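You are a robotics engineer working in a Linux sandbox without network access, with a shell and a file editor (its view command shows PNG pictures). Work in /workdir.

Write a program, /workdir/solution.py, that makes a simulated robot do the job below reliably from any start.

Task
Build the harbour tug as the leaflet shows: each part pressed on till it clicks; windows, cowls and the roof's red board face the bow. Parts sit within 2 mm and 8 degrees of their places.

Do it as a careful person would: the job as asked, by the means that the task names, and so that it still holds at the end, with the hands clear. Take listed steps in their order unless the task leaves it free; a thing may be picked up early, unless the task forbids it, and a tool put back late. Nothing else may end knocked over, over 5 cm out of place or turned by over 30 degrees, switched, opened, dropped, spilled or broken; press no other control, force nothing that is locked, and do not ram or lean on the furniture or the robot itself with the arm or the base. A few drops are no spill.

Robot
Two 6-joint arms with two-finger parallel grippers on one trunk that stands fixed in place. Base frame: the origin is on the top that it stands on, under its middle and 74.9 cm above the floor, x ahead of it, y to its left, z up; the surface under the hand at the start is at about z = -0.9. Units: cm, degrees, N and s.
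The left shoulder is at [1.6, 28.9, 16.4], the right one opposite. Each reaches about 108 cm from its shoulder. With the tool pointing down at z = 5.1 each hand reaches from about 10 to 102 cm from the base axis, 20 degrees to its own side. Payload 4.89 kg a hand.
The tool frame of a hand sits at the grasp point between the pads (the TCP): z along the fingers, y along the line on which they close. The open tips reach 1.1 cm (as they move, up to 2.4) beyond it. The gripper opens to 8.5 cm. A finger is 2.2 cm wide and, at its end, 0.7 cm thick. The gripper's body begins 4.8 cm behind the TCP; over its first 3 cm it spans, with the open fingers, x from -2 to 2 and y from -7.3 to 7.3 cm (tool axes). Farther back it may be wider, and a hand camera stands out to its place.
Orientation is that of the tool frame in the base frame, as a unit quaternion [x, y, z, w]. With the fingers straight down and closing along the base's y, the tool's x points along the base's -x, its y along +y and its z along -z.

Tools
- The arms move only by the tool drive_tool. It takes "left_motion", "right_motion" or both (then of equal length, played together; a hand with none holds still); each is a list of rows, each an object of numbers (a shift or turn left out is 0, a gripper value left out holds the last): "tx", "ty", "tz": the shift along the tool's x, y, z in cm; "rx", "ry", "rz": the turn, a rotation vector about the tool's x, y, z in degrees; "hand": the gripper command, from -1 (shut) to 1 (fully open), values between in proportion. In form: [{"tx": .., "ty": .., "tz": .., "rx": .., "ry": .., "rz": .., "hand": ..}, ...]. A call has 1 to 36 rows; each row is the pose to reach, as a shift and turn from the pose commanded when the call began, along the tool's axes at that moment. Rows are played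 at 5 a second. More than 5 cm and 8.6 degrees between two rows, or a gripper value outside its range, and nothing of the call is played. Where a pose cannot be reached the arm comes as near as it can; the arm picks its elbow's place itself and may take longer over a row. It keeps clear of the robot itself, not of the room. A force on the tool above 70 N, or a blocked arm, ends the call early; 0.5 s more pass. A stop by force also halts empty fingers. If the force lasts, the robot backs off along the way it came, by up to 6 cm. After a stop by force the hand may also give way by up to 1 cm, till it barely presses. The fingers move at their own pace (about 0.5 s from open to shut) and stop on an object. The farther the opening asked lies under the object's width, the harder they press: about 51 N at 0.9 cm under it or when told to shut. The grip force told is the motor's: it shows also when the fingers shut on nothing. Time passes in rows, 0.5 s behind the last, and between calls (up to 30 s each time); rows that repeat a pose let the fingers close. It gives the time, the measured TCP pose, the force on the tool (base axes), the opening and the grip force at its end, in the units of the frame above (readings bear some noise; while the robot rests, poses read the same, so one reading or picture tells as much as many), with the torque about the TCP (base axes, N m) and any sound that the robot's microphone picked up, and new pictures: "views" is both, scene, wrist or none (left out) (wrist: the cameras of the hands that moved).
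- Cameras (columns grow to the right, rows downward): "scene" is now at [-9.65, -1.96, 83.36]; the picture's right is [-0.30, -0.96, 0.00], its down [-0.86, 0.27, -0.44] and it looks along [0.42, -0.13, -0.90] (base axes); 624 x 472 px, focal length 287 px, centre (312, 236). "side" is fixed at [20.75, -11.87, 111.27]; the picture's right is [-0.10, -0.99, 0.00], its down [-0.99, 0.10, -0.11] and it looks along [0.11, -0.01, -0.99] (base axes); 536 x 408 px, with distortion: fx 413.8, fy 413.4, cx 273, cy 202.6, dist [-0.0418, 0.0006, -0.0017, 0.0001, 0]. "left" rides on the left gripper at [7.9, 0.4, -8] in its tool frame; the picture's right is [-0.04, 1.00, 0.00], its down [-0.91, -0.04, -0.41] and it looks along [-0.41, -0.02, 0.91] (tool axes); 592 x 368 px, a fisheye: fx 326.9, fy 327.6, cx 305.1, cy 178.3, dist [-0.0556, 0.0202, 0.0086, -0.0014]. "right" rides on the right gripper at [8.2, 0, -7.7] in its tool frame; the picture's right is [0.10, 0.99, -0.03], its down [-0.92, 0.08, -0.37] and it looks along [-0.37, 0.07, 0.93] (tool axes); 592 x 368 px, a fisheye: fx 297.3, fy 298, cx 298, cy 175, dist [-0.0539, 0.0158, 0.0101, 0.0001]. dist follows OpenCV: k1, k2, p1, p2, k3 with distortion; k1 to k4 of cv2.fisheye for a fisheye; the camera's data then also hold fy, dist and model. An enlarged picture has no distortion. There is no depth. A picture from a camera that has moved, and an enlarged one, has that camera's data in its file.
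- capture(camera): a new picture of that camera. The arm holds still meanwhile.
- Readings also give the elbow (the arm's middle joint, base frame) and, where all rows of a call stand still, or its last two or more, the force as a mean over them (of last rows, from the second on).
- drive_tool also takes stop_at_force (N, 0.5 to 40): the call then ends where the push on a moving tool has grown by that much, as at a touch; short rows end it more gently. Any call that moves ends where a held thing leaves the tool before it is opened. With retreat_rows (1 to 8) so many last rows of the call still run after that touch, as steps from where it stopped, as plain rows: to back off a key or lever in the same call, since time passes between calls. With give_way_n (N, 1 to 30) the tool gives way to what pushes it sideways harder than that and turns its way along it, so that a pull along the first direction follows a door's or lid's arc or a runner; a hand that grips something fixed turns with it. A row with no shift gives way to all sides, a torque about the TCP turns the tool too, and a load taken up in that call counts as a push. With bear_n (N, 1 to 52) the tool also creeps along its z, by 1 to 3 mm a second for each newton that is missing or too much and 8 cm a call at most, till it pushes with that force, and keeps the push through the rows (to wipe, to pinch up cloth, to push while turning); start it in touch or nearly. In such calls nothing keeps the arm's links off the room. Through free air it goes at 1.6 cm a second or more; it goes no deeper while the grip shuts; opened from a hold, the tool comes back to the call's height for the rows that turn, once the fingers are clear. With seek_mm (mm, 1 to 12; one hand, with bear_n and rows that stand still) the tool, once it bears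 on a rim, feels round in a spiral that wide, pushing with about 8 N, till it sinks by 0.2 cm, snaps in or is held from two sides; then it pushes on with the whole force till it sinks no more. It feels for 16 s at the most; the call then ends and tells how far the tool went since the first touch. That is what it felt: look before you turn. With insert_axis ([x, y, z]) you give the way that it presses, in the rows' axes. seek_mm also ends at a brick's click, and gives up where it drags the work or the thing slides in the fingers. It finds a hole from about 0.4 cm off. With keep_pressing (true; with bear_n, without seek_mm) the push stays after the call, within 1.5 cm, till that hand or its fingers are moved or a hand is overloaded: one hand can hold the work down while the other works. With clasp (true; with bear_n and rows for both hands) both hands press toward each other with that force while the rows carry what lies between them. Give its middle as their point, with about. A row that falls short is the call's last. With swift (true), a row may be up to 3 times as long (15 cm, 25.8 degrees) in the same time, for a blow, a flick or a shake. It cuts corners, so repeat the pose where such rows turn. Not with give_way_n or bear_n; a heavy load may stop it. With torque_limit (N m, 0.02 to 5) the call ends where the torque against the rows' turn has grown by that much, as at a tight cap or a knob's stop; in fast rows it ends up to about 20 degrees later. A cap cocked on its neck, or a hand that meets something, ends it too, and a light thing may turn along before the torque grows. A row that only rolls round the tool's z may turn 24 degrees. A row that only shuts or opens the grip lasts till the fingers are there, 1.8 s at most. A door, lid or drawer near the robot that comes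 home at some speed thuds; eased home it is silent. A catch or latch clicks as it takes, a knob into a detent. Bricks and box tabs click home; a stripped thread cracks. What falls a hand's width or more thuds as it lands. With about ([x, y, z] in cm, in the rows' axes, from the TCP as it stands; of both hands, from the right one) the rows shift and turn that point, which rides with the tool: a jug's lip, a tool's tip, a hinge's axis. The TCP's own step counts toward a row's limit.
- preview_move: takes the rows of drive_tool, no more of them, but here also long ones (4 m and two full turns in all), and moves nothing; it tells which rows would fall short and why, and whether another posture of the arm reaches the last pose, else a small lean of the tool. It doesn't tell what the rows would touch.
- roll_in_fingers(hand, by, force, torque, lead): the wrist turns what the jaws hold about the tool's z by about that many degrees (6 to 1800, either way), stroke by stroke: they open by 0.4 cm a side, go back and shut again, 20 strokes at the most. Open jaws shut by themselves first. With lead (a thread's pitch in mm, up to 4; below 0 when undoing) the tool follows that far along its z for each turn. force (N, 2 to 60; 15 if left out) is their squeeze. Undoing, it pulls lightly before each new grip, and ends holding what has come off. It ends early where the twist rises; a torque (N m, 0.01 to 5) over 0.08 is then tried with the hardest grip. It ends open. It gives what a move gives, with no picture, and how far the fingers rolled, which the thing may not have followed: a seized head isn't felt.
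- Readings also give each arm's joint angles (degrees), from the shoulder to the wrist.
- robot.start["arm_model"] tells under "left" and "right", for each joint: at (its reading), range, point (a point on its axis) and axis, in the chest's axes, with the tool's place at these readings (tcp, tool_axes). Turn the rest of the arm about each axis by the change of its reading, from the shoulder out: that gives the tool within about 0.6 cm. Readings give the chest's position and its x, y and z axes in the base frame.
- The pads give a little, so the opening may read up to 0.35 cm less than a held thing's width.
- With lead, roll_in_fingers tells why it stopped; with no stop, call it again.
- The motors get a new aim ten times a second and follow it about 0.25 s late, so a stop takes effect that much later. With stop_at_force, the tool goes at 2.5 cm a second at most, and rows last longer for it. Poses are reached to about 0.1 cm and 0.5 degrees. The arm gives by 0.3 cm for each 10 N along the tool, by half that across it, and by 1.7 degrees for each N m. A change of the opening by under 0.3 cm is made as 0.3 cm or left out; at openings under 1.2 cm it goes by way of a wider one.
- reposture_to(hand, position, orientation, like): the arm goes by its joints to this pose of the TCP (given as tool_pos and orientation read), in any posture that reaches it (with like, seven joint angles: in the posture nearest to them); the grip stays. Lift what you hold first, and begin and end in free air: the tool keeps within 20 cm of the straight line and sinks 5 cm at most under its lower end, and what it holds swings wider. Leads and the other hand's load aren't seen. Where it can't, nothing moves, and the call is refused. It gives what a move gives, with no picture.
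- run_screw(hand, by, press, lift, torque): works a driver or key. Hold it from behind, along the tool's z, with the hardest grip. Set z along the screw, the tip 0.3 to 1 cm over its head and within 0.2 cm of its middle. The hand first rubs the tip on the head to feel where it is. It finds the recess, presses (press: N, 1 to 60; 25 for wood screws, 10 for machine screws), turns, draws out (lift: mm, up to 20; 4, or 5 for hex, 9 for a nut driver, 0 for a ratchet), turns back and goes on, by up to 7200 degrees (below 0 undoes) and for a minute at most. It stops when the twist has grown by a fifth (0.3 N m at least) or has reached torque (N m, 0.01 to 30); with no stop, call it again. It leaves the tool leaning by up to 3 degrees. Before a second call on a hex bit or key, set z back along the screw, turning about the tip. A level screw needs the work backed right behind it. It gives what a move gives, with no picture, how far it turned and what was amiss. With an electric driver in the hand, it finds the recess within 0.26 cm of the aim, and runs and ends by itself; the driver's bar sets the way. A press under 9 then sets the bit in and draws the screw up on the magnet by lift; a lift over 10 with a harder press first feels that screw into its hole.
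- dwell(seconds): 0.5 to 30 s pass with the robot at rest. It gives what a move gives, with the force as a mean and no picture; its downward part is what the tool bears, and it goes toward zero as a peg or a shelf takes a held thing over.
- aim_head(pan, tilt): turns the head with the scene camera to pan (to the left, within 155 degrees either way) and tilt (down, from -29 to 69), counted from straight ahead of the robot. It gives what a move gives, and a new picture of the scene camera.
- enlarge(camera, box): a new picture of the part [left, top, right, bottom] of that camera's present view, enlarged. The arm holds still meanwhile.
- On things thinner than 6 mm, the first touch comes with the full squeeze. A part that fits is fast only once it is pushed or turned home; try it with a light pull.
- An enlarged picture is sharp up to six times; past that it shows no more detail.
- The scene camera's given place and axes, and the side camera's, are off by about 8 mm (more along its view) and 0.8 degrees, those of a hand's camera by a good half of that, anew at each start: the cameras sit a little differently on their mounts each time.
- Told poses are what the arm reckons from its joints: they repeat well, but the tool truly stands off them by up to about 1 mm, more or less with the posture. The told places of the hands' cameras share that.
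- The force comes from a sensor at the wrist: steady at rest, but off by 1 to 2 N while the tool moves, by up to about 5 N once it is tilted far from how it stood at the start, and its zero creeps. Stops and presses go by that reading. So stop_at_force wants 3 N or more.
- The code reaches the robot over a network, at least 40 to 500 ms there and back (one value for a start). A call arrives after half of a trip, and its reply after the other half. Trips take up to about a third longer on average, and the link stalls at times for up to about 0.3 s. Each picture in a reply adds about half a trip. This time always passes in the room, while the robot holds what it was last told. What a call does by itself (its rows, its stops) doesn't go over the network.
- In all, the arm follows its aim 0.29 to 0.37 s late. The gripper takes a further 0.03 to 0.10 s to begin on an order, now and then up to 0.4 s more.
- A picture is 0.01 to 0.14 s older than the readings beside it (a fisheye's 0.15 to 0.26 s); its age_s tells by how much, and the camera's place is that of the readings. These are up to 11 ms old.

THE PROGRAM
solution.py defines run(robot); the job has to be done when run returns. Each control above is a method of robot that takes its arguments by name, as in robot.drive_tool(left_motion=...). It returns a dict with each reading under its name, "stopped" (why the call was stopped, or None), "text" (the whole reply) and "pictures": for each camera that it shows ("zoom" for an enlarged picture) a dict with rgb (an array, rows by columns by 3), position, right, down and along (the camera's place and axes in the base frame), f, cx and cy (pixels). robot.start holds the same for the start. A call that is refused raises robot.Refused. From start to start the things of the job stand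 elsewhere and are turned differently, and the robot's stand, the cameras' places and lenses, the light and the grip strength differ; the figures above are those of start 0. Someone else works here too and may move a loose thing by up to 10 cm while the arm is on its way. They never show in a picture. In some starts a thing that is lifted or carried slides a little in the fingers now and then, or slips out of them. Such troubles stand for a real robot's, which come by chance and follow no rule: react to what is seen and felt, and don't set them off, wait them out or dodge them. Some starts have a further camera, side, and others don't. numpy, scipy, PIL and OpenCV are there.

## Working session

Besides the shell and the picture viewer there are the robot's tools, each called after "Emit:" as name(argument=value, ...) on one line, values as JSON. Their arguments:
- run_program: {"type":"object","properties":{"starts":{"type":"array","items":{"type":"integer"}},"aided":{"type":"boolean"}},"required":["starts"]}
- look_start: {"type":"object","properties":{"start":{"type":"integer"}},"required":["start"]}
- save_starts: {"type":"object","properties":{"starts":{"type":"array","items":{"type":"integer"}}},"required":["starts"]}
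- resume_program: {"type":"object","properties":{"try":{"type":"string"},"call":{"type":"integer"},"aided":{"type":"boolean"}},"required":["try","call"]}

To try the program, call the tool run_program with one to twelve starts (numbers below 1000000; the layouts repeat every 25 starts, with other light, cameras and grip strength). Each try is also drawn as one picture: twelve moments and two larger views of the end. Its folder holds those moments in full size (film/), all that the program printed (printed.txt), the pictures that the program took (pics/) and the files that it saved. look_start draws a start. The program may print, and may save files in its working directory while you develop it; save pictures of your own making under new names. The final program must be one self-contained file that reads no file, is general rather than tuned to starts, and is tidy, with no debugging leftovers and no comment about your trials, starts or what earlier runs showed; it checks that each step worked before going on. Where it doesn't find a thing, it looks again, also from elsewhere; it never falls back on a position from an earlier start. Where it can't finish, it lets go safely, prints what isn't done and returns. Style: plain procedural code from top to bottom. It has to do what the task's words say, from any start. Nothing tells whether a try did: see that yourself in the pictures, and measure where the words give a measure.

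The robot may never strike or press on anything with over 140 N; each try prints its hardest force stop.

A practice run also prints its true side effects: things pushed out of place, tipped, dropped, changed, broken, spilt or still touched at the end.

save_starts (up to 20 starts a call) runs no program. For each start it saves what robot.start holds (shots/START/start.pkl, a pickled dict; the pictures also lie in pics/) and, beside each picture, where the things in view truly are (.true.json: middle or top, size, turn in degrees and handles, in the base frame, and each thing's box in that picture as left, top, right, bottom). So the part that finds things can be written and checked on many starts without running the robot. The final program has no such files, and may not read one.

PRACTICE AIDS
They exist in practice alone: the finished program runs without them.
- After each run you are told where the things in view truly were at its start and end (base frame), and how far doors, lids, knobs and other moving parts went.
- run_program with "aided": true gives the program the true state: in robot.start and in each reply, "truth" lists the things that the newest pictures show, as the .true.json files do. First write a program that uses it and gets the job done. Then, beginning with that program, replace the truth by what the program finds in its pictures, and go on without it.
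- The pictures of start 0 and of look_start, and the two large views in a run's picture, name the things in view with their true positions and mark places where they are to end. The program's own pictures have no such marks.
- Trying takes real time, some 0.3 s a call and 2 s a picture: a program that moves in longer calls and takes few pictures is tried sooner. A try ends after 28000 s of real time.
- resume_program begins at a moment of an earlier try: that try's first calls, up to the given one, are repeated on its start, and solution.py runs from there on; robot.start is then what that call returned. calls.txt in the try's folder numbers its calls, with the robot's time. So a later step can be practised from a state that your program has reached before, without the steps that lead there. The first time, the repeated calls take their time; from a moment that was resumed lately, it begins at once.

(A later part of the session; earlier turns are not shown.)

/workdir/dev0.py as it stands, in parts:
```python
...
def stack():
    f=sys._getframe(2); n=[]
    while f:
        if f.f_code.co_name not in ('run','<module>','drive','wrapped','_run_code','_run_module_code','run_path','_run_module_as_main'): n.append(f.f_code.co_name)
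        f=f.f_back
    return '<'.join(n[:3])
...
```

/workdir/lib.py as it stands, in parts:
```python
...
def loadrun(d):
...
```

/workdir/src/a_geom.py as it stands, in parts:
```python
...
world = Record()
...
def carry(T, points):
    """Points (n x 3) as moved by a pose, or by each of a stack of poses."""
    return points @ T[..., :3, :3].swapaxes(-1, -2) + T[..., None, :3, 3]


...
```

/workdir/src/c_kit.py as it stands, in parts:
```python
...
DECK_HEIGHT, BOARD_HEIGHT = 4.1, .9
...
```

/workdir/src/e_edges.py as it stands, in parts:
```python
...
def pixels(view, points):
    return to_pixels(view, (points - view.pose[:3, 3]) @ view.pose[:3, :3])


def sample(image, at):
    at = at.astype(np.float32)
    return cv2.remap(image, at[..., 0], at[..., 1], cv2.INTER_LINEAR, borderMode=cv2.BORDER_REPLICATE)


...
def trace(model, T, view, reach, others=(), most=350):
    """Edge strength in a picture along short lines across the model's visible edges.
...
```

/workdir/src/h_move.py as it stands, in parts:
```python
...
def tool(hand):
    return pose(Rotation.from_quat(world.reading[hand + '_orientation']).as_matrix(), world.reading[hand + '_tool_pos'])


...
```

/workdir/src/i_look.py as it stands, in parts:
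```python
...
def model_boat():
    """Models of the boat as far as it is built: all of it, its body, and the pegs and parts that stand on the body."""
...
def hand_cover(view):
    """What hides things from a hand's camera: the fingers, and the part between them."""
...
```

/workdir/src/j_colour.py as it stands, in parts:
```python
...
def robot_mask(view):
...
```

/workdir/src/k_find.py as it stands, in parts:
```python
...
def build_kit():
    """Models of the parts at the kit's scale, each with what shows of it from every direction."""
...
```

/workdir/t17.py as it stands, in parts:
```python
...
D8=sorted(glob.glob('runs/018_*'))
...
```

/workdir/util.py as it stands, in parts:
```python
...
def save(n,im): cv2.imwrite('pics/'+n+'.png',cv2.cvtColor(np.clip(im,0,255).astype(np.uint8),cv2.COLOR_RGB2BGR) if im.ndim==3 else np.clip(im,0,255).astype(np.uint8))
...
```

```bash
cd /workdir && cat > sm.py <<'E'
import sys,re,numpy as np
def nums(s): return [float(x) for x in re.findall(r'-?\d+\.?\d*',s)]
def summarize(d,only=None):
    L=open(d+'/out.txt').read().split('\n'); cur=''; goal=None; pg=None; out=[]
    for l in L:
        if l.startswith('=====SEAT'): out.append(cur); cur=l.split('SEAT')[1].split(' cpu')[0].replace('call ','#')+':'
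        elif l.startswith('PLAN'):
            m=re.search(r'([lr] \d+/\d+v? c\S+)',l); cur+=' [%s%s]'%('D ' if 'detour' in l else '',m.group(1) if m else 'none')
        elif l.startswith('GOAL'): goal=nums(l)
        elif l.startswith('PRESSGOAL'): pg=nums(l); cur+=' |P'
        elif l.startswith('!! TROUBLE'): cur+=' !!'+l[11:]
        elif l.startswith('   fit') and '-f' in sys.argv:
            n=nums(l.split('sup')[1]); cur+=' %s%d(%s)'%(l.split()[1][0]+l.split()[2][0],100*n[0],','.join('%d'%round(100*x) for x in n[1:4]))
        elif l.startswith('   fit track'): cur+=' TRACK'+l.split('sup')[1]
        elif l.startswith(' #'):
            m=re.match(r' #(\d+) \S+ (\S+) . \d+ (\[.*?\]) F (\[.*?\]) w (\S+)(.*)',l); st=m.group(2); p=nums(m.group(3)); F=nums(m.group(4)); x=m.group(6)
            if 'bear_down<set_on_peg' in st:
                seek='first touch' in x or 'sank' in x
                cur+=' %s%d'%('SEEK' if seek else 'h',round(100*(p[2]-goal[2])))+('(%d,%d)'%(round(100*(p[0]-goal[0])),round(100*(p[1]-goal[1]))) if seek else '')+('' if not seek or 'sank' in x else '{'+x[-90:]+'}')
            elif 'bear_down<press' in st: cur+=' %d@%d'%(round(100*(p[2]-pg[2])),F[2])
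            elif st.startswith('approach<pick') and 'FORCE' in x: cur+=' touch'
            elif 'stopped' in x and 'FORCE' not in x: cur+=' {#%s %s %s}'%(m.group(1),st,x[:150])
            if 'heard' in x: cur+='*'+('' if 'snap' in x else x.split('heard')[1][:20])
    out.append(cur); return out
if __name__=='__main__':
    for d in sys.argv[1:]:
        if d[0]!='-':
            print(d)
            for l in summarize(d):
                if '-t' not in sys.argv or '!!' in l or '{' in l or 'TRACK' in l: print(l[:1200])
E
python sm.py -f runs/019_start0 runs/019_start41; tail -1 runs/019_start0/out.txt
```

```text
runs/019_start0
 fp85(-2,-17,-30)
 0 bollard #75: [l 12/75 c2.0] pp84(-2,-4,3) cp79(-6,-1,4) cp81(-10,-1,9) ab83(-5,0,3) h17 h19 |P pb85(-4,4,-1) pp83(-2,-3,-1) 10@3 8@13 -2@25* -1@3
 1 bollard #101: [none] [D l 20/18v c2.8] pp79(6,4,-1) [l 49/37v c0.9] pp83(-3,-1,2) cp77(-3,-1,4) cp78(-6,-1,8) ab86(1,-1,0) h10 h11 |P pb90(1,1,2) pp84(4,-5,6) 12@3 10@15 8@24 -2@36* -1@4
 2 bollard #143: [r 28/60 c0.8] pp81(1,2,3) cp74(0,2,6) cp56(105,-2,-114) ab70(-2,-3,3) h13 h15 |P pb85(4,-7,0) pp72(-1,7,-2) 15@4 13@13 2@27* 3@3
 3 life raft #170: [l 45/44v c0.0] pp89(-1,2,2) cp73(-5,0,3) cp74(-8,0,8) ab91(2,-3,1) h49 SEEK15(5,-2) h15 |P pb81(0,-4,0) pp86(-7,5,-2) 13@5 10@14 -4@25* 0@4
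 4 life raft #199: [r 45/45v c0.4] pp84(-1,1,-1) cp68(-1,-1,0) cp69(-4,-1,3) ab82(1,1,5) h21 h13 |P pb89(2,-3,1) pp85(2,1,0) 12@6 10@14 9@24 0@35* 5@6
 5 windlass #229: [r 57/45v c1.4] pp66(2,-3,1) cp70(-4,0,5) cp71(-16,1,18) ab69(7,1,3) h10 h13 |P pb84(5,1,-5) pp72(-4,-5,5) 12@3 8@13 0@26* 2@3
 6 hatch #256: [r 0/0 c-2.4] pp93(2,-2,-3) cp69(-4,-1,0) cp69(-7,-1,3) ab64(4,-1,3) h4 h4 |P pb78(2,0,0) pp80(-5,2,3) 12@5 11@15 10@25 0@36* 2@5
 7 winch #284: [l 0/0 c-2.4] pp73(-1,0,1) cp61(-6,0,4) cp65(-13,-1,13) ab80(5,1,-3) h37 h32 |P pb88(2,-2,1) pp70(-4,-8,-11) 14@3 12@13 4@24* 5@4
 8 lifeboat #323: [l 29/30 c-0.9] pp100(-3,1,-6) cp87(-4,0,-1) cp87(-6,0,0) ab77(1,1,-1) h-1 h2 |P pb79(1,1,-3) pp92(-1,9,0) 12@3 8@14 -5@22* -2@4
 9 deckhouse #349: [r 0/0 c-2.8] pp87(3,2,-6) cp80(-2,-1,2) cp80(-2,-1,2) ab54(-18,0,1) h60 SEEK14(22,-4) h18 |P pb62(7,0,4) pp80(-8,6,-1) 21@3 18@14 7@24* 8@4
 10 cowl #379: [l 53/37v c0.5] pp9(8,-2,0) !!pick_up the cowl is no longer where it was [r 45/45v c1.3] pp64(-1,0,1) cp63(4,0,-4) cp74(-13,0,-2) ab66(9,5,7) h11 h11 |P pb75(7,1,5) pp66(5,-12,12) 28@4 14@10* 16@3
 11 cowl #418: [none] [D l 34/6v c0.2] pp70(0,0,0) [l 53/37v c0.5] pp72(-3,2,6) cp64(-7,0,2) cp68(-36,-1,31) ab71(5,4,2) h14 h16 |P pb78(5,-1,2) pp77(-4,-16,9) 28@2 21@13 13@24 6@37* 10@6
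 12 red light #460: [r 28/60v c1.0] pp89(-4,5,8) cp67(-5,3,4) cp66(-22,2,25) ab67(5,3,9) h15 h16 |P pb83(8,-3,5) pp84(2,2,10) 23@3 16@12 9@25* 12@3
 13 green light #488: [none] [D r 23/23v c1.8] pp92(11,-1,3) [r 43/45 c1.1] pp85(-5,14,1) cp69(1,-1,7) cp70(-2,-1,10) ab69(3,-2,1) h37 h38 |P pb87(9,-2,3) pp86(-14,2,-2) 19@4 16@13 6@25* 9@3
 14 wheelhouse #532: [r 22/22 c-0.5] pp80(0,-1,-4) cp63(-2,-1,2) cp62(-3,-1,3) ab64(10,-2,1) h20 h22 |P pb74(9,0,1) pp88(-12,5,-5) 26@5 25@13 24@24 12@36* 14@3
 15 smokestack #562: [l 59/29v c-0.8] pp88(-2,1,1) cp79(-3,0,3) cp79(-4,0,4) ab81(4,-1,6) h13 h14 |P pb74(6,2,4) pp92(-12,7,5) 18@4 16@13 15@24 6@37* 7@4
 16 roof #590: [r 1/0 c-2.3] pp79(9,-1,-7) cp73(-6,-1,1) cp73(-6,-1,1) ab83(10,-3,7) h23 h23 |P pb76(12,-1,1) pp84(-9,11,-5) 30@5 28@13 17@24* 18@5
 17 crown #618: [l 0/0 c-0.9] pp98(2,-2,-6) cp75(-6,0,3) cp76(-7,0,5) ab71(8,0,1) h15 h16 |P pb71(9,3,3) pp93(-7,0,0) 20@4 19@13 17@25 4@36* 7@5
 18 mast #647: [l 39/52 c1.1] pp85(1,5,5) cp73(-1,2,1) cp73(-4,2,4) ab68(8,-4,6) h31 h33 |P pb80(10,0,0) pp84(-10,2,7) 27@4 22@12 11@23* 14@4
 19 beacon #674: [r 22/67 c1.7] pp90(2,-5,4) cp76(6,-1,3) cp46(41,-1,-97) ab70(5,0,7) h57 SEEK39(14,1)*: pop stopped in row h39 !!press_stance the beacon cannot be reached from above [r 0/0 c-1.6] pp43(-2,2,3) !!pick_up the beacon is no longer where it was [r 0/0 c-1.6] pp85(1,-2,5) cp69(-2,0,-1) cp69(-5,2,2) ab51(12,8,7) h51 SEEK35(-27,-33){ the right tool went since the first touch: [-0.31, -0.25, 0.0]} h43 !!set_on_peg the beacon did not go on its peg [r 0/0 c-1.5] pp88(-8,2,1) cp59(-3,-1,1) cp57(-5,-1,3) ab70(11,-9,10) h32 h33 !!press_stance the beacon cannot be reached from above [r 0/0 c-1.6] pp39(1,2,3) !!pick_up the beacon is no longer where it was
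runs/019_start41
 fp84(6,-12,31)
 0 bollard #75: [l 48/37v c1.3] pp82(2,-2,-4) cp74(-7,3,6) cp52(51,4,-53) ab86(0,-1,4) h10 h11 |P pb91(-8,0,-1) pp76(4,-3,-1) 5@4 3@12 -5@25* -4@3
 1 bollard #102: [r 35/52v c1.1] pp85(2,-2,-3) cp75(-2,6,5) cp75(-6,6,11) ab79(4,-3,1) h55 SEEK-9(9,4)* h-9 |P pb28(17,-42,-1) pp23(-14,-5,1) tb71(2,1,0)
 2 bollard #129: [r 48/37v c0.9] pp84(-2,-1,-1) cp71(-2,1,9) cp54(42,-2,-41) ab84(0,-3,0) h61 SEEK-2(-32,-35) h-2 |P pb84(-18,-5,1) pp67(11,34,-1) 13@6 12@14 2@22* 3@4
 3 life raft #157: [r 30/59 c0.4] pp90(-1,-1,4) cp63(-5,1,2) cp65(-10,1,8) ab83(-7,-8,0) h10 h12 |P pb81(-7,-5,0) pp80(8,8,5) 14@4 10@15 2@24 -5@35* 1@5
 4 life raft #185: [l 37/52v c0.0] pp87(2,1,4) cp82(1,0,-1) cp82(3,0,-3) ab68(-13,0,7) h16 h19 |P pb95(-16,4,1) pp85(18,2,-3) 11@4 8@12 -5@25* -1@5
 5 windlass #213: [none] [D r 3/0 c-0.6] pp75(-4,-2,5) !!pick_up the grasp on the windlass is not as planned [none] [D none] [none] [D none] [none] [D none] [none] [D none] [none] [D none] [none] [D none] [none] [D none]
END cpu 211
```

View /workdir/runs/019_start0/film.png

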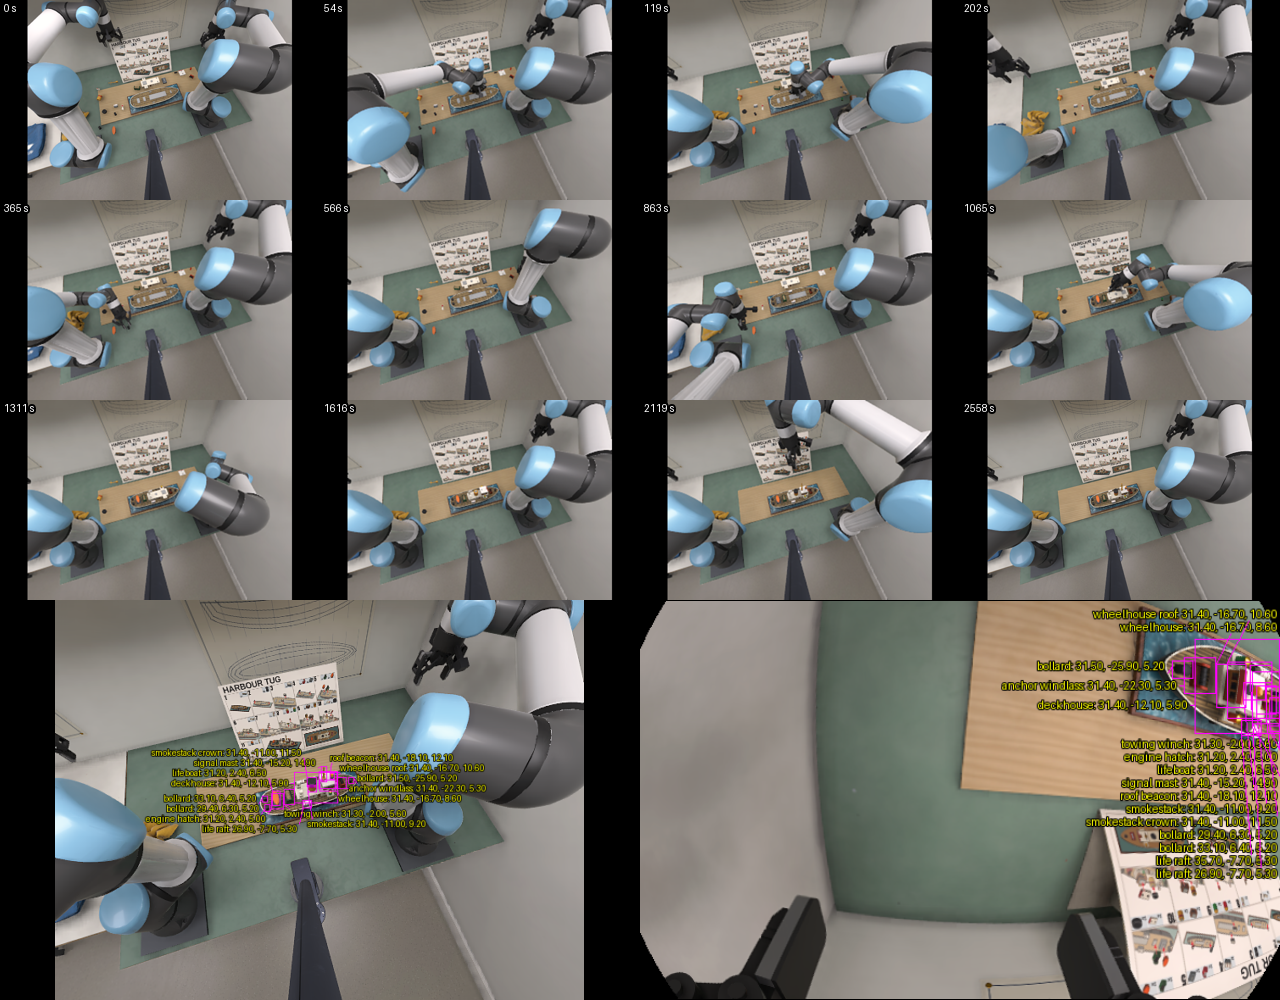

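```bash
cd /workdir && awk '/SEAT 19/,0' runs/019_start0/out.txt | grep -v "travel\|^photo" | cut -c1-330 | head -24; echo; awk '/SEAT 1 /,/SEAT 3/' runs/019_start41/out.txt | grep  "set_on_peg\|GOAL\|track" | cut -c1-330; awk '/SEAT 5/,0' runs/019_start41/out.txt | cut -c1-260 | head -36
```

```text
=====SEAT 19 beacon call 674 cpu 152
INSPECT beacon [ 30.18 -48.52   0.59] -> [('beacon', array([ 30.35, -48.5 ,   0.68]), np.float64(0.84), 0.76)]
PLAN fit beacon [ 30.35 -48.5    0.68] up [-0.99 -0.15  0.  ] r 22/67 c1.7 play 1.2 slant 0.0 w 1.40 from [ 30.27 -49.29   2.74] to [ 33.33 -18.5   12.61]
   fit pick_up part sup 0.90 d [ 0.02 -0.05  0.04] r [-0.4  0.1 -0.2]
 #682 1779.4 approach<pick_up<fill r 17 [30.22, -49.3, 2.78] F [0.4, 1.4, -1.3] w 2.6
 #683 1781.1 pick_up<fill r 2 [30.22, -49.3, 2.79] F [0.2, 1.3, -0.7] w 1.35
 #684 1784.0 slide<pick_up<fill r 9 [30.37, -49.3, 7.31] F [0.6, 1.8, -1.5] w 1.35
   fit check_grip part sup 0.76 d [ 0.06 -0.01  0.03] r [0.2 0.9 0.5]
   fit check_grip part sup 0.46 d [ 0.41 -0.01 -0.97] r [ -0.1 -19.8  -0.5]
   fit aim_at boat sup 0.70 d [0.05 0.   0.07] r [-0. -0.  0.]
GOAL [ 33.42 -18.51  12.41]
 #687 1791.7 slide<set_on_peg<fill r 2 [33.43, -18.54, 16.42] F [-1.4, -0.1, 1.1] w 1.35
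 #688 1795.3 approach<set_on_peg<fill r 12 [33.38, -18.52, 13.37] F [-0.9, 0.0, 0.9] w 1.35
 #689 1797.6 approach<set_on_peg<fill r 12 [33.47, -18.52, 13.1] F [-1.0, -0.2, 0.4] w 1.35 stopped in row 7 (right hand): FORCE
 #690 1799.4 bear_down<set_on_peg<fill r 3 [33.48, -18.51, 12.98] F [-1.4, -0.4, 0.6] w 1.35
 #691 1813.0 bear_down<set_on_peg<fill r 3 [33.56, -18.5, 12.8] F [0.3, -0.1, 2.9] w 1.35 the right tool went since the first touch: [0.08, 0.01, 0.04] heard: pop stopped in row 3 (right hand): it sank and bears again, or is held from two sides; the commanded pose is now the measured one
 #692 1814.8 bear_down<set_on_peg<fill r 3 [33.55, -18.51, 12.8] F [0.2, -0.2, 2.6] w 1.35
 #693 1816.3 let_go<fill r 1 [33.55, -18.51, 12.79] F [-1.3, 0.4, 0.5] w 2.05
 #694 1818.2 slide<let_go<fill r 4 [35.13, -18.93, 13.34] F [-2.0, 0.4, 0.6] w 2.05
!! TROUBLE press_stance the beacon cannot be reached from above
INSPECT beacon [ 31.45 -18.08  12.16] -> [('beacon', array([ 31.37, -18.07,  12.03]), np.float64(0.88), 0.47)]
PLAN fit beacon [ 31.37 -18.07  12.03] up [-0.01 -0.    1.  ] r 0/0 c-1.6 play 1.2 slant 0.0 w 1.40 from [ 31.37 -18.31  13.45] to [ 31.33 -18.32  13.23]
   fit pick_up part sup 0.43 d [-0.02  0.02  0.03] r [ 0.  -0.4  0.2]
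!! TROUBLE pick_up the beacon is no longer where it was

GOAL [27.94 10.84  7.08]
 #115 308.6 slide<set_on_peg<fill r 2 [27.9, 10.79, 11.06] F [0.3, 2.0, 2.7] w 1.49
 #116 311.8 approach<set_on_peg<fill r 12 [27.97, 10.87, 7.99] F [0.3, 2.2, 2.0] w 1.49
 #117 314.2 approach<set_on_peg<fill r 12 [27.97, 10.86, 7.63] F [0.8, 2.6, 2.7] w 1.49 stopped in row 8 (right hand): FORCE
 #118 315.8 bear_down<set_on_peg<fill r 3 [27.97, 10.86, 7.63] F [0.4, 1.8, 7.4] w 1.49
 #119 319.7 bear_down<set_on_peg<fill r 3 [28.03, 10.88, 6.99] F [0.5, 2.7, 3.0] w 1.49 the right tool went since the first touch: [0.05, 0.01, -0.65] heard: snap stopped in row 3 (right hand): it sank and bears again, or is held from two sides; the commanded pose is now the measured one
 #120 321.2 bear_down<set_on_peg<fill r 3 [28.03, 10.88, 6.99] F [0.5, 2.3, 4.6] w 1.49
PRESSGOAL [28.97 12.6   8.79]
photo 38 look<<genexpr><track_hull right [31.21  5.17  4.21] [34.09  0.63 30.17] [ 50.   8. 100. 108.  92. -70.] cpu 85
photo 39 look<<genexpr><track_hull right [ 32.21 -10.8    4.18] [ 37.72 -13.22  30.18] [ 33.   4. 103.  93.  91. -58.] cpu 85
   fit track_hull boat sup 0.71 d [0.02 0.01 0.  ] r [-0.   0.  -0.1]
GOAL [ 32.73 -16.32   7.31]
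 #142 370.4 slide<set_on_peg<fill r 2 [32.7, -16.36, 11.3] F [-0.9, -0.3, -1.1] w 1.49
 #143 373.8 approach<set_on_peg<fill r 12 [32.76, -16.22, 8.32] F [-0.4, -0.4, -0.7] w 1.49
 #144 376.0 approach<set_on_peg<fill r 13 [32.75, -16.22, 7.93] F [-0.5, -0.7, 0.1] w 1.49 stopped in row 7 (right hand): FORCE
 #145 377.5 bear_down<set_on_peg<fill r 3 [32.75, -16.21, 7.92] F [-1.5, -1.0, 5.9] w 1.49
 #146 389.3 bear_down<set_on_peg<fill r 3 [32.41, -16.67, 7.29] F [-3.1, 0.0, 1.2] w 1.49 the right tool went since the first touch: [-0.35, -0.46, -0.62] stopped in row 3 (right hand): it sank and bears again, or is held from two sides; the commanded pose is now the measured one
 #147 390.8 bear_down<set_on_peg<fill r 3 [32.41, -16.67, 7.29] F [-3.4, 0.0, 1.2] w 1.49
PRESSGOAL [ 32.67 -18.29   8.73]
=====SEAT 5 windlass call 213 cpu 94
 #214 539.6 travel<use<look l 20 [48.76, 44.07, 28.65] F [0.3, 0.1, -1.2] w 0.0
 #215 541.7 travel<use<look l 6 [44.87, 54.12, 31.96] F [0.2, -0.5, -1.0] w 0.0
 #216 544.2 travel<look<inspect r 8 [40.45, -48.32, 11.91] F [-0.4, -0.2, 0.4] w 8.53
photo 55 look<inspect<locate right [ 39.86 -47.44   0.3 ] [ 32.95 -43.83  18.43] [-33. -19. 144. 135.  89.  -4.] cpu 94
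 #218 550.6 travel<look<inspect r 24 [48.9, -45.0, 7.37] F [0.1, -1.5, 0.1] w 8.53
photo 56 look<inspect<locate right [ 39.86 -47.44   0.3 ] [ 48.76 -47.4   17.99] [-13.  23. 104.  91. 106. -40.] cpu 94
INSPECT windlass [ 39.86 -47.44   0.3 ] -> [('windlass', array([ 39.85, -47.48,   0.33]), np.float64(0.86), 0.79)]
PLAN fit none windlass [ 39.85 -47.48   0.33] [ 0.98  0.   -0.2 ]
PLAN detour windlass [ 39.85 -47.48   0.33] up [ 0.98  0.   -0.2 ] r 3/0 c-0.6 play 1.2 slant 0.0 w 3.24 from [ 40.36 -47.39   2.76] to [ 39.52 -36.67   3.73]
 #220 558.6 travel<pick_up<fill r 18 [40.34, -47.34, 7.25] F [0.1, -0.2, 0.4] w 4.5
photo 57 pick_up<fill right [ 39.85 -47.48   0.33] [ 33.43 -48.51  15.62] [-30.  -7. 140. 130.  92. -41.] cpu 97
   fit pick_up part sup 0.75 d [-0.04 -0.02  0.05] r [-0.1 -0.3 -0.1]
 #222 563.5 approach<pick_up<fill r 17 [40.36, -47.43, 2.86] F [-0.2, -0.6, 0.2] w 4.5
 #223 565.2 pick_up<fill r 2 [40.37, -47.43, 2.85] F [0.0, -0.5, 0.2] w 0.0
 #224 566.5 let_go<pick_up<fill r 1 [40.37, -47.43, 2.85] F [0.2, -0.4, 0.2] w 3.81
 #225 568.2 slide<let_go<pick_up r 4 [40.29, -47.42, 4.64] F [0.0, -0.4, 0.0] w 3.81
!! TROUBLE pick_up the grasp on the windlass is not as planned
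 #226 570.3 travel<look<inspect r 6 [40.25, -45.13, 11.75] F [0.0, 0.6, 0.3] w 8.53
photo 58 look<inspect<locate right [ 39.82 -47.53   0.38] [ 32.06 -47.55  18.48] [-27. -21. 147. 140.  91. -56.] cpu 98
 #228 574.2 travel<look<inspect r 12 [44.2, -44.02, 10.69] F [0.2, -0.9, -0.1] w 8.53
photo 59 look<inspect<locate right [ 39.82 -47.53   0.38] [ 47.26 -51.12  18.39] [ -18.    4.  120.  105.   99. -109.] cpu 98
INSPECT windlass [ 39.82 -47.53   0.38] -> []
 #230 577.3 travel<look<scan r 7 [40.83, -41.97, 28.44] F [0.1, 0.1, -0.5] w 8.53
photo 60 look<scan<locate right [ 39.82 -47.53   0.38] [ 40.91 -47.25  37.97] [ -12.  -22.  118.   98.  104. -103.] cpu 98
SCAN [ 39.82 -47.53   0.38] [('wheel', 30, -42, 67), ('roof', 48, -48, 81), ('windl', 46, -55, 60)]
 #232 583.6 travel<look<inspect r 12 [46.06, -53.05, 11.74] F [-0.4, 0.7, 0.3] w 8.53
photo 61 look<inspect<locate right [ 45.66 -55.48   0.26] [ 37.84 -55.42  18.45] [-35.  -8. 139. 145.  89. -63.] cpu 101
 #234 589.8 travel<look<inspect r 23 [50.4, -49.74, 9.19] F [0.1, -1.8, -0.1] w 8.53
photo 62 look<inspect<locate right [ 45.66 -55.48   0.26] [ 54.26 -54.97  17.97] [ -16.   16.  110.  106.  111. -105.] cpu 101
INSPECT windlass [ 45.66 -55.48   0.26] -> [('windlass', array([ 45.62, -55.48,   0.32]), np.float64(0.81), 0.73)]
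PLAN fit none windlass [ 45.62 -55.48   0.32] [ 0.98  0.   -0.21]
PLAN detour none windlass [ 45.62 -55.48   0.32] [ 0.98  0.   -0.21]
 #236 599.6 travel<look<inspect r 2 [50.32, -49.74, 9.4] F [0.3, -2.1, -0.3] w 8.53
photo 63 look<inspect<locate right [ 45.62 -55.48   0.32] [ 54.18 -54.97  18.17] [ -16.   16.  110.  106.  111. -105.] cpu 109
 #238 606.1 travel<look<inspect r 25 [46.05, -52.91, 11.7] F [0.0, 0.5, 0.3] w 8.53
```

```bash
cd /workdir && export OMP_NUM_THREADS=1 && cat > t24.py <<'E'
from t17 import *
from PIL import Image
ims=[]
for d in D8+['runs/019_start41','runs/019_start0']:
    V=loadrun(d); S=[v for v in V if 'survey' in v.tag][:15]
    pts=np.stack(np.meshgrid(np.arange(-40,55,.4),np.arange(-75,-35,.4),[0.]),-1)[:,:,0]
    out=np.zeros(pts.shape,np.uint8); best=np.full(pts.shape[:2],1e9)
    W=carry(world.bench,pts+(-DECK_HEIGHT*world.scale-.9)*Z)
    for v in S:
        at=pixels(v,W); seen=((at>0)&(at<len(v.rgb)-1)).all(-1)&(sample(robot_mask(v),at)==0); dd=norm(at-v.centre,axis=-1); m=seen&(dd<best)
        out[m]=sample(v.rgb,at)[m]; best[m]=dd[m]
    out[int((75-61)/.4),::3]=(255,0,0); out[::3,int((43.5+40)/.4)]=(255,0,0); ims.append(out)
Image.fromarray(np.vstack([np.hstack(ims[i:i+5]) for i in(0,5)])).save('pics/a.png')
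E
rm -f pics/a.png; python t24.py
```

```text
(no output)
```

View /workdir/pics/a.png

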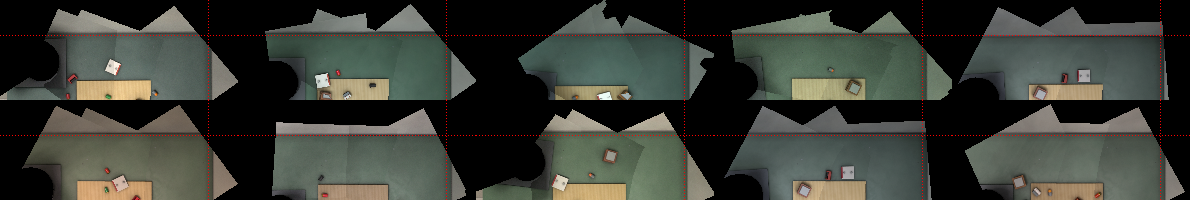

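```bash
cd /workdir && export OMP_NUM_THREADS=1 && grep CAL runs/019*/out.txt; awk '/SEAT 1 /,/SEAT 2/' runs/019_start41/out.txt | grep  "let_go\|press\|track" | cut -c1-200; cat > vw.py <<'E'
from lib import *
from PIL import Image
# usage: vw.py run size n[,n...] [raw]
V=loadrun(sys.argv[1]); build_kit(); sz=int(sys.argv[2]); ims=[]; last=None
for n in eval(sys.argv[3]):
    v=V[n]; k=sz/len(v.rgb); im=cv2.resize(v.rgb,(sz,sz),interpolation=cv2.INTER_AREA)
    if v.filled!=last:
        for i,s in enumerate(world.seats): s.filled=i<v.filled
        model_boat(); last=v.filled
    world.held=v.held and Record(**v.held); done=set()
    for c,what,T,U,s in getattr(v,'fits',[])*(len(sys.argv)<5):
        if what is None or what in done: continue
        done.add(what); m=world.peg_model if what=='boat' else world.kit[what]
        if c=='check_grip': U=v.tool@U
        t=trace(m,U,v,.1,hand_cover(v)+[(world.body_model,U)] if what=='boat' else hand_cover(v)[:1],most=1500)
        if t:
            for a in ((t.at+.5)*k-.5).round().astype(int):
                if 0<=a.min() and a.max()<sz: im[a[1],a[0]]=(0,255,255) if what=='boat' else (255,0,255)
    cv2.putText(im,str(n),(3,14),0,.5,(255,255,0)); ims.append(im)
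c=max(1,1280//sz); c=min(c,len(ims)); ims+=[0*ims[0]]*(-len(ims)%c)
Image.fromarray(np.vstack([np.hstack(ims[i:i+c]) for i in range(0,len(ims),c)])).save('pics/a.png')
print([(n,V[n].tag,V[n].hull[:3,3].round(2).tolist()) for n in eval(sys.argv[3])])
E
awk '/SEAT 18/,0' runs/019_start0/out.txt | grep "^photo" | cut -c1-60 | head -22 | tr '\n' ';'; rm -f pics/a.png
```

```text
runs/019_start0/out.txt:CAL [ 31.24 -10.02   4.05] [ -0.06   0.09 -89.6 ] 1.0007114236131882
runs/019_start41/out.txt:CAL [31.71 -2.81  4.2 ] [  0.12   0.06 -86.44] 0.9531015219044828
 #121 322.6 let_go<fill r 1 [28.07, 10.87, 6.94] F [3.1, 2.4, 4.3] w 2.11
 #122 324.2 slide<let_go<fill r 4 [27.25, 9.83, 7.94] F [0.8, 2.3, 2.1] w 2.11
 #123 329.6 travel<press_home<fill r 22 [29.01, 12.57, 11.82] F [0.6, 0.0, 0.2] w 0.0
photo 37 press_home<fill right [29.12 12.64  5.26] [33.08  6.21 19.68] [ 54.  20. 102. 121.  90. -70.] cpu 85
   fit press_home boat sup 0.29 d [ 0.17 -0.42 -0.01] r [-0.  -0.   0.1]
   fit press_home part sup 0.23 d [-0.14 -0.05  0.01] r [-0.9  5.   0.1]
photo 38 look<<genexpr><track_hull right [31.21  5.17  4.21] [34.09  0.63 30.17] [ 50.   8. 100. 108.  92. -70.] cpu 85
photo 39 look<<genexpr><track_hull right [ 32.21 -10.8    4.18] [ 37.72 -13.22  30.18] [ 33.   4. 103.  93.  91. -58.] cpu 85
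   fit track_hull boat sup 0.71 d [0.02 0.01 0.  ] r [-0.   0.  -0.1]
 #129 338.9 travel<press_home<fill r 9 [28.21, 12.11, 11.74] F [0.2, -0.3, 0.6] w 0.0
photo 140 look<inspect<locate left [55.85 19.32 -0.55] [50.9;photo 141 look<inspect<locate left [55.85 19.32 -0.55] [55.9;photo 142 pick_up<fill left [55.88 19.28 -0.5 ] [57.94 29.57;photo 143 aim_at<fill left [ 31.29 -15.15  13.44] [ 30.8  -1;photo 144 press_home<fill left [ 31.38 -15.23  14.94] [ 30.9;photo 145 look<inspect<locate right [ 30.18 -48.52   0.59] [;photo 146 look<inspect<locate right [ 30.18 -48.52   0.59] [;photo 147 pick_up<fill right [ 30.35 -48.5    0.68] [ 29.52 ;photo 148 aim_at<fill right [ 31.31 -18.09  13.44] [ 35.96 -;photo 149 look<inspect<locate right [ 31.45 -18.08  12.16] [;photo 150 look<inspect<locate right [ 31.45 -18.08  12.16] [;photo 151 pick_up<fill right [ 31.37 -18.07  12.03] [ 30.93 ;photo 152 look<inspect<locate right [ 31.37 -18.07  12.03] [;photo 153 look<inspect<locate right [ 31.37 -18.07  12.03] [;photo 154 look<scan<locate right [ 31.37 -18.07  12.03] [ 31;photo 155 look<inspect<locate right [ 31.36 -18.05  11.58] [;photo 156 look<inspect<locate right [ 31.36 -18.05  11.58] [;photo 157 look<scan<locate right [ 31.36 -18.05  11.58] [ 31;photo 158 look<inspect<locate right [ 31.37 -18.03  11.6 ] [;photo 159 look<inspect<locate right [ 31.37 -18.03  11.6 ] [;photo 160 look<scan<locate right [ 31.37 -18.03  11.6 ] [ 30;photo 161 look<inspect<locate right [ 31.39 -18.05  11.61] [;
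```

```bash
cd /workdir && export OMP_NUM_THREADS=1 && python vw.py runs/019_start0 320 '[143,144,148,149,150,151,155,156]' && cp pics/a.png pics/b.png && rm pics/a.png && python vw.py runs/019_start41 320 '[36,37,43,44]'
```

```text
[(143, 'aim_at<fill', [31.24, -10.02, 4.05]), (144, 'press_home<fill', [31.24, -10.02, 4.05]), (148, 'aim_at<fill', [31.24, -10.02, 4.05]), (149, 'look<inspect<locate', [31.24, -10.02, 4.05]), (150, 'look<inspect<locate', [31.24, -10.02, 4.05]), (151, 'pick_up<fill', [31.24, -10.02, 4.05]), (155, 'look<inspect<locate', [31.24, -10.02, 4.05]), (156, 'look<inspect<locate', [31.24, -10.02, 4.05])]
[(36, 'aim_at<fill', [31.71, -2.81, 4.2]), (37, 'press_home<fill', [31.71, -2.81, 4.2]), (43, 'aim_at<fill', [31.37, -3.27, 4.2]), (44, 'press_home<fill', [31.37, -3.27, 4.2])]
```

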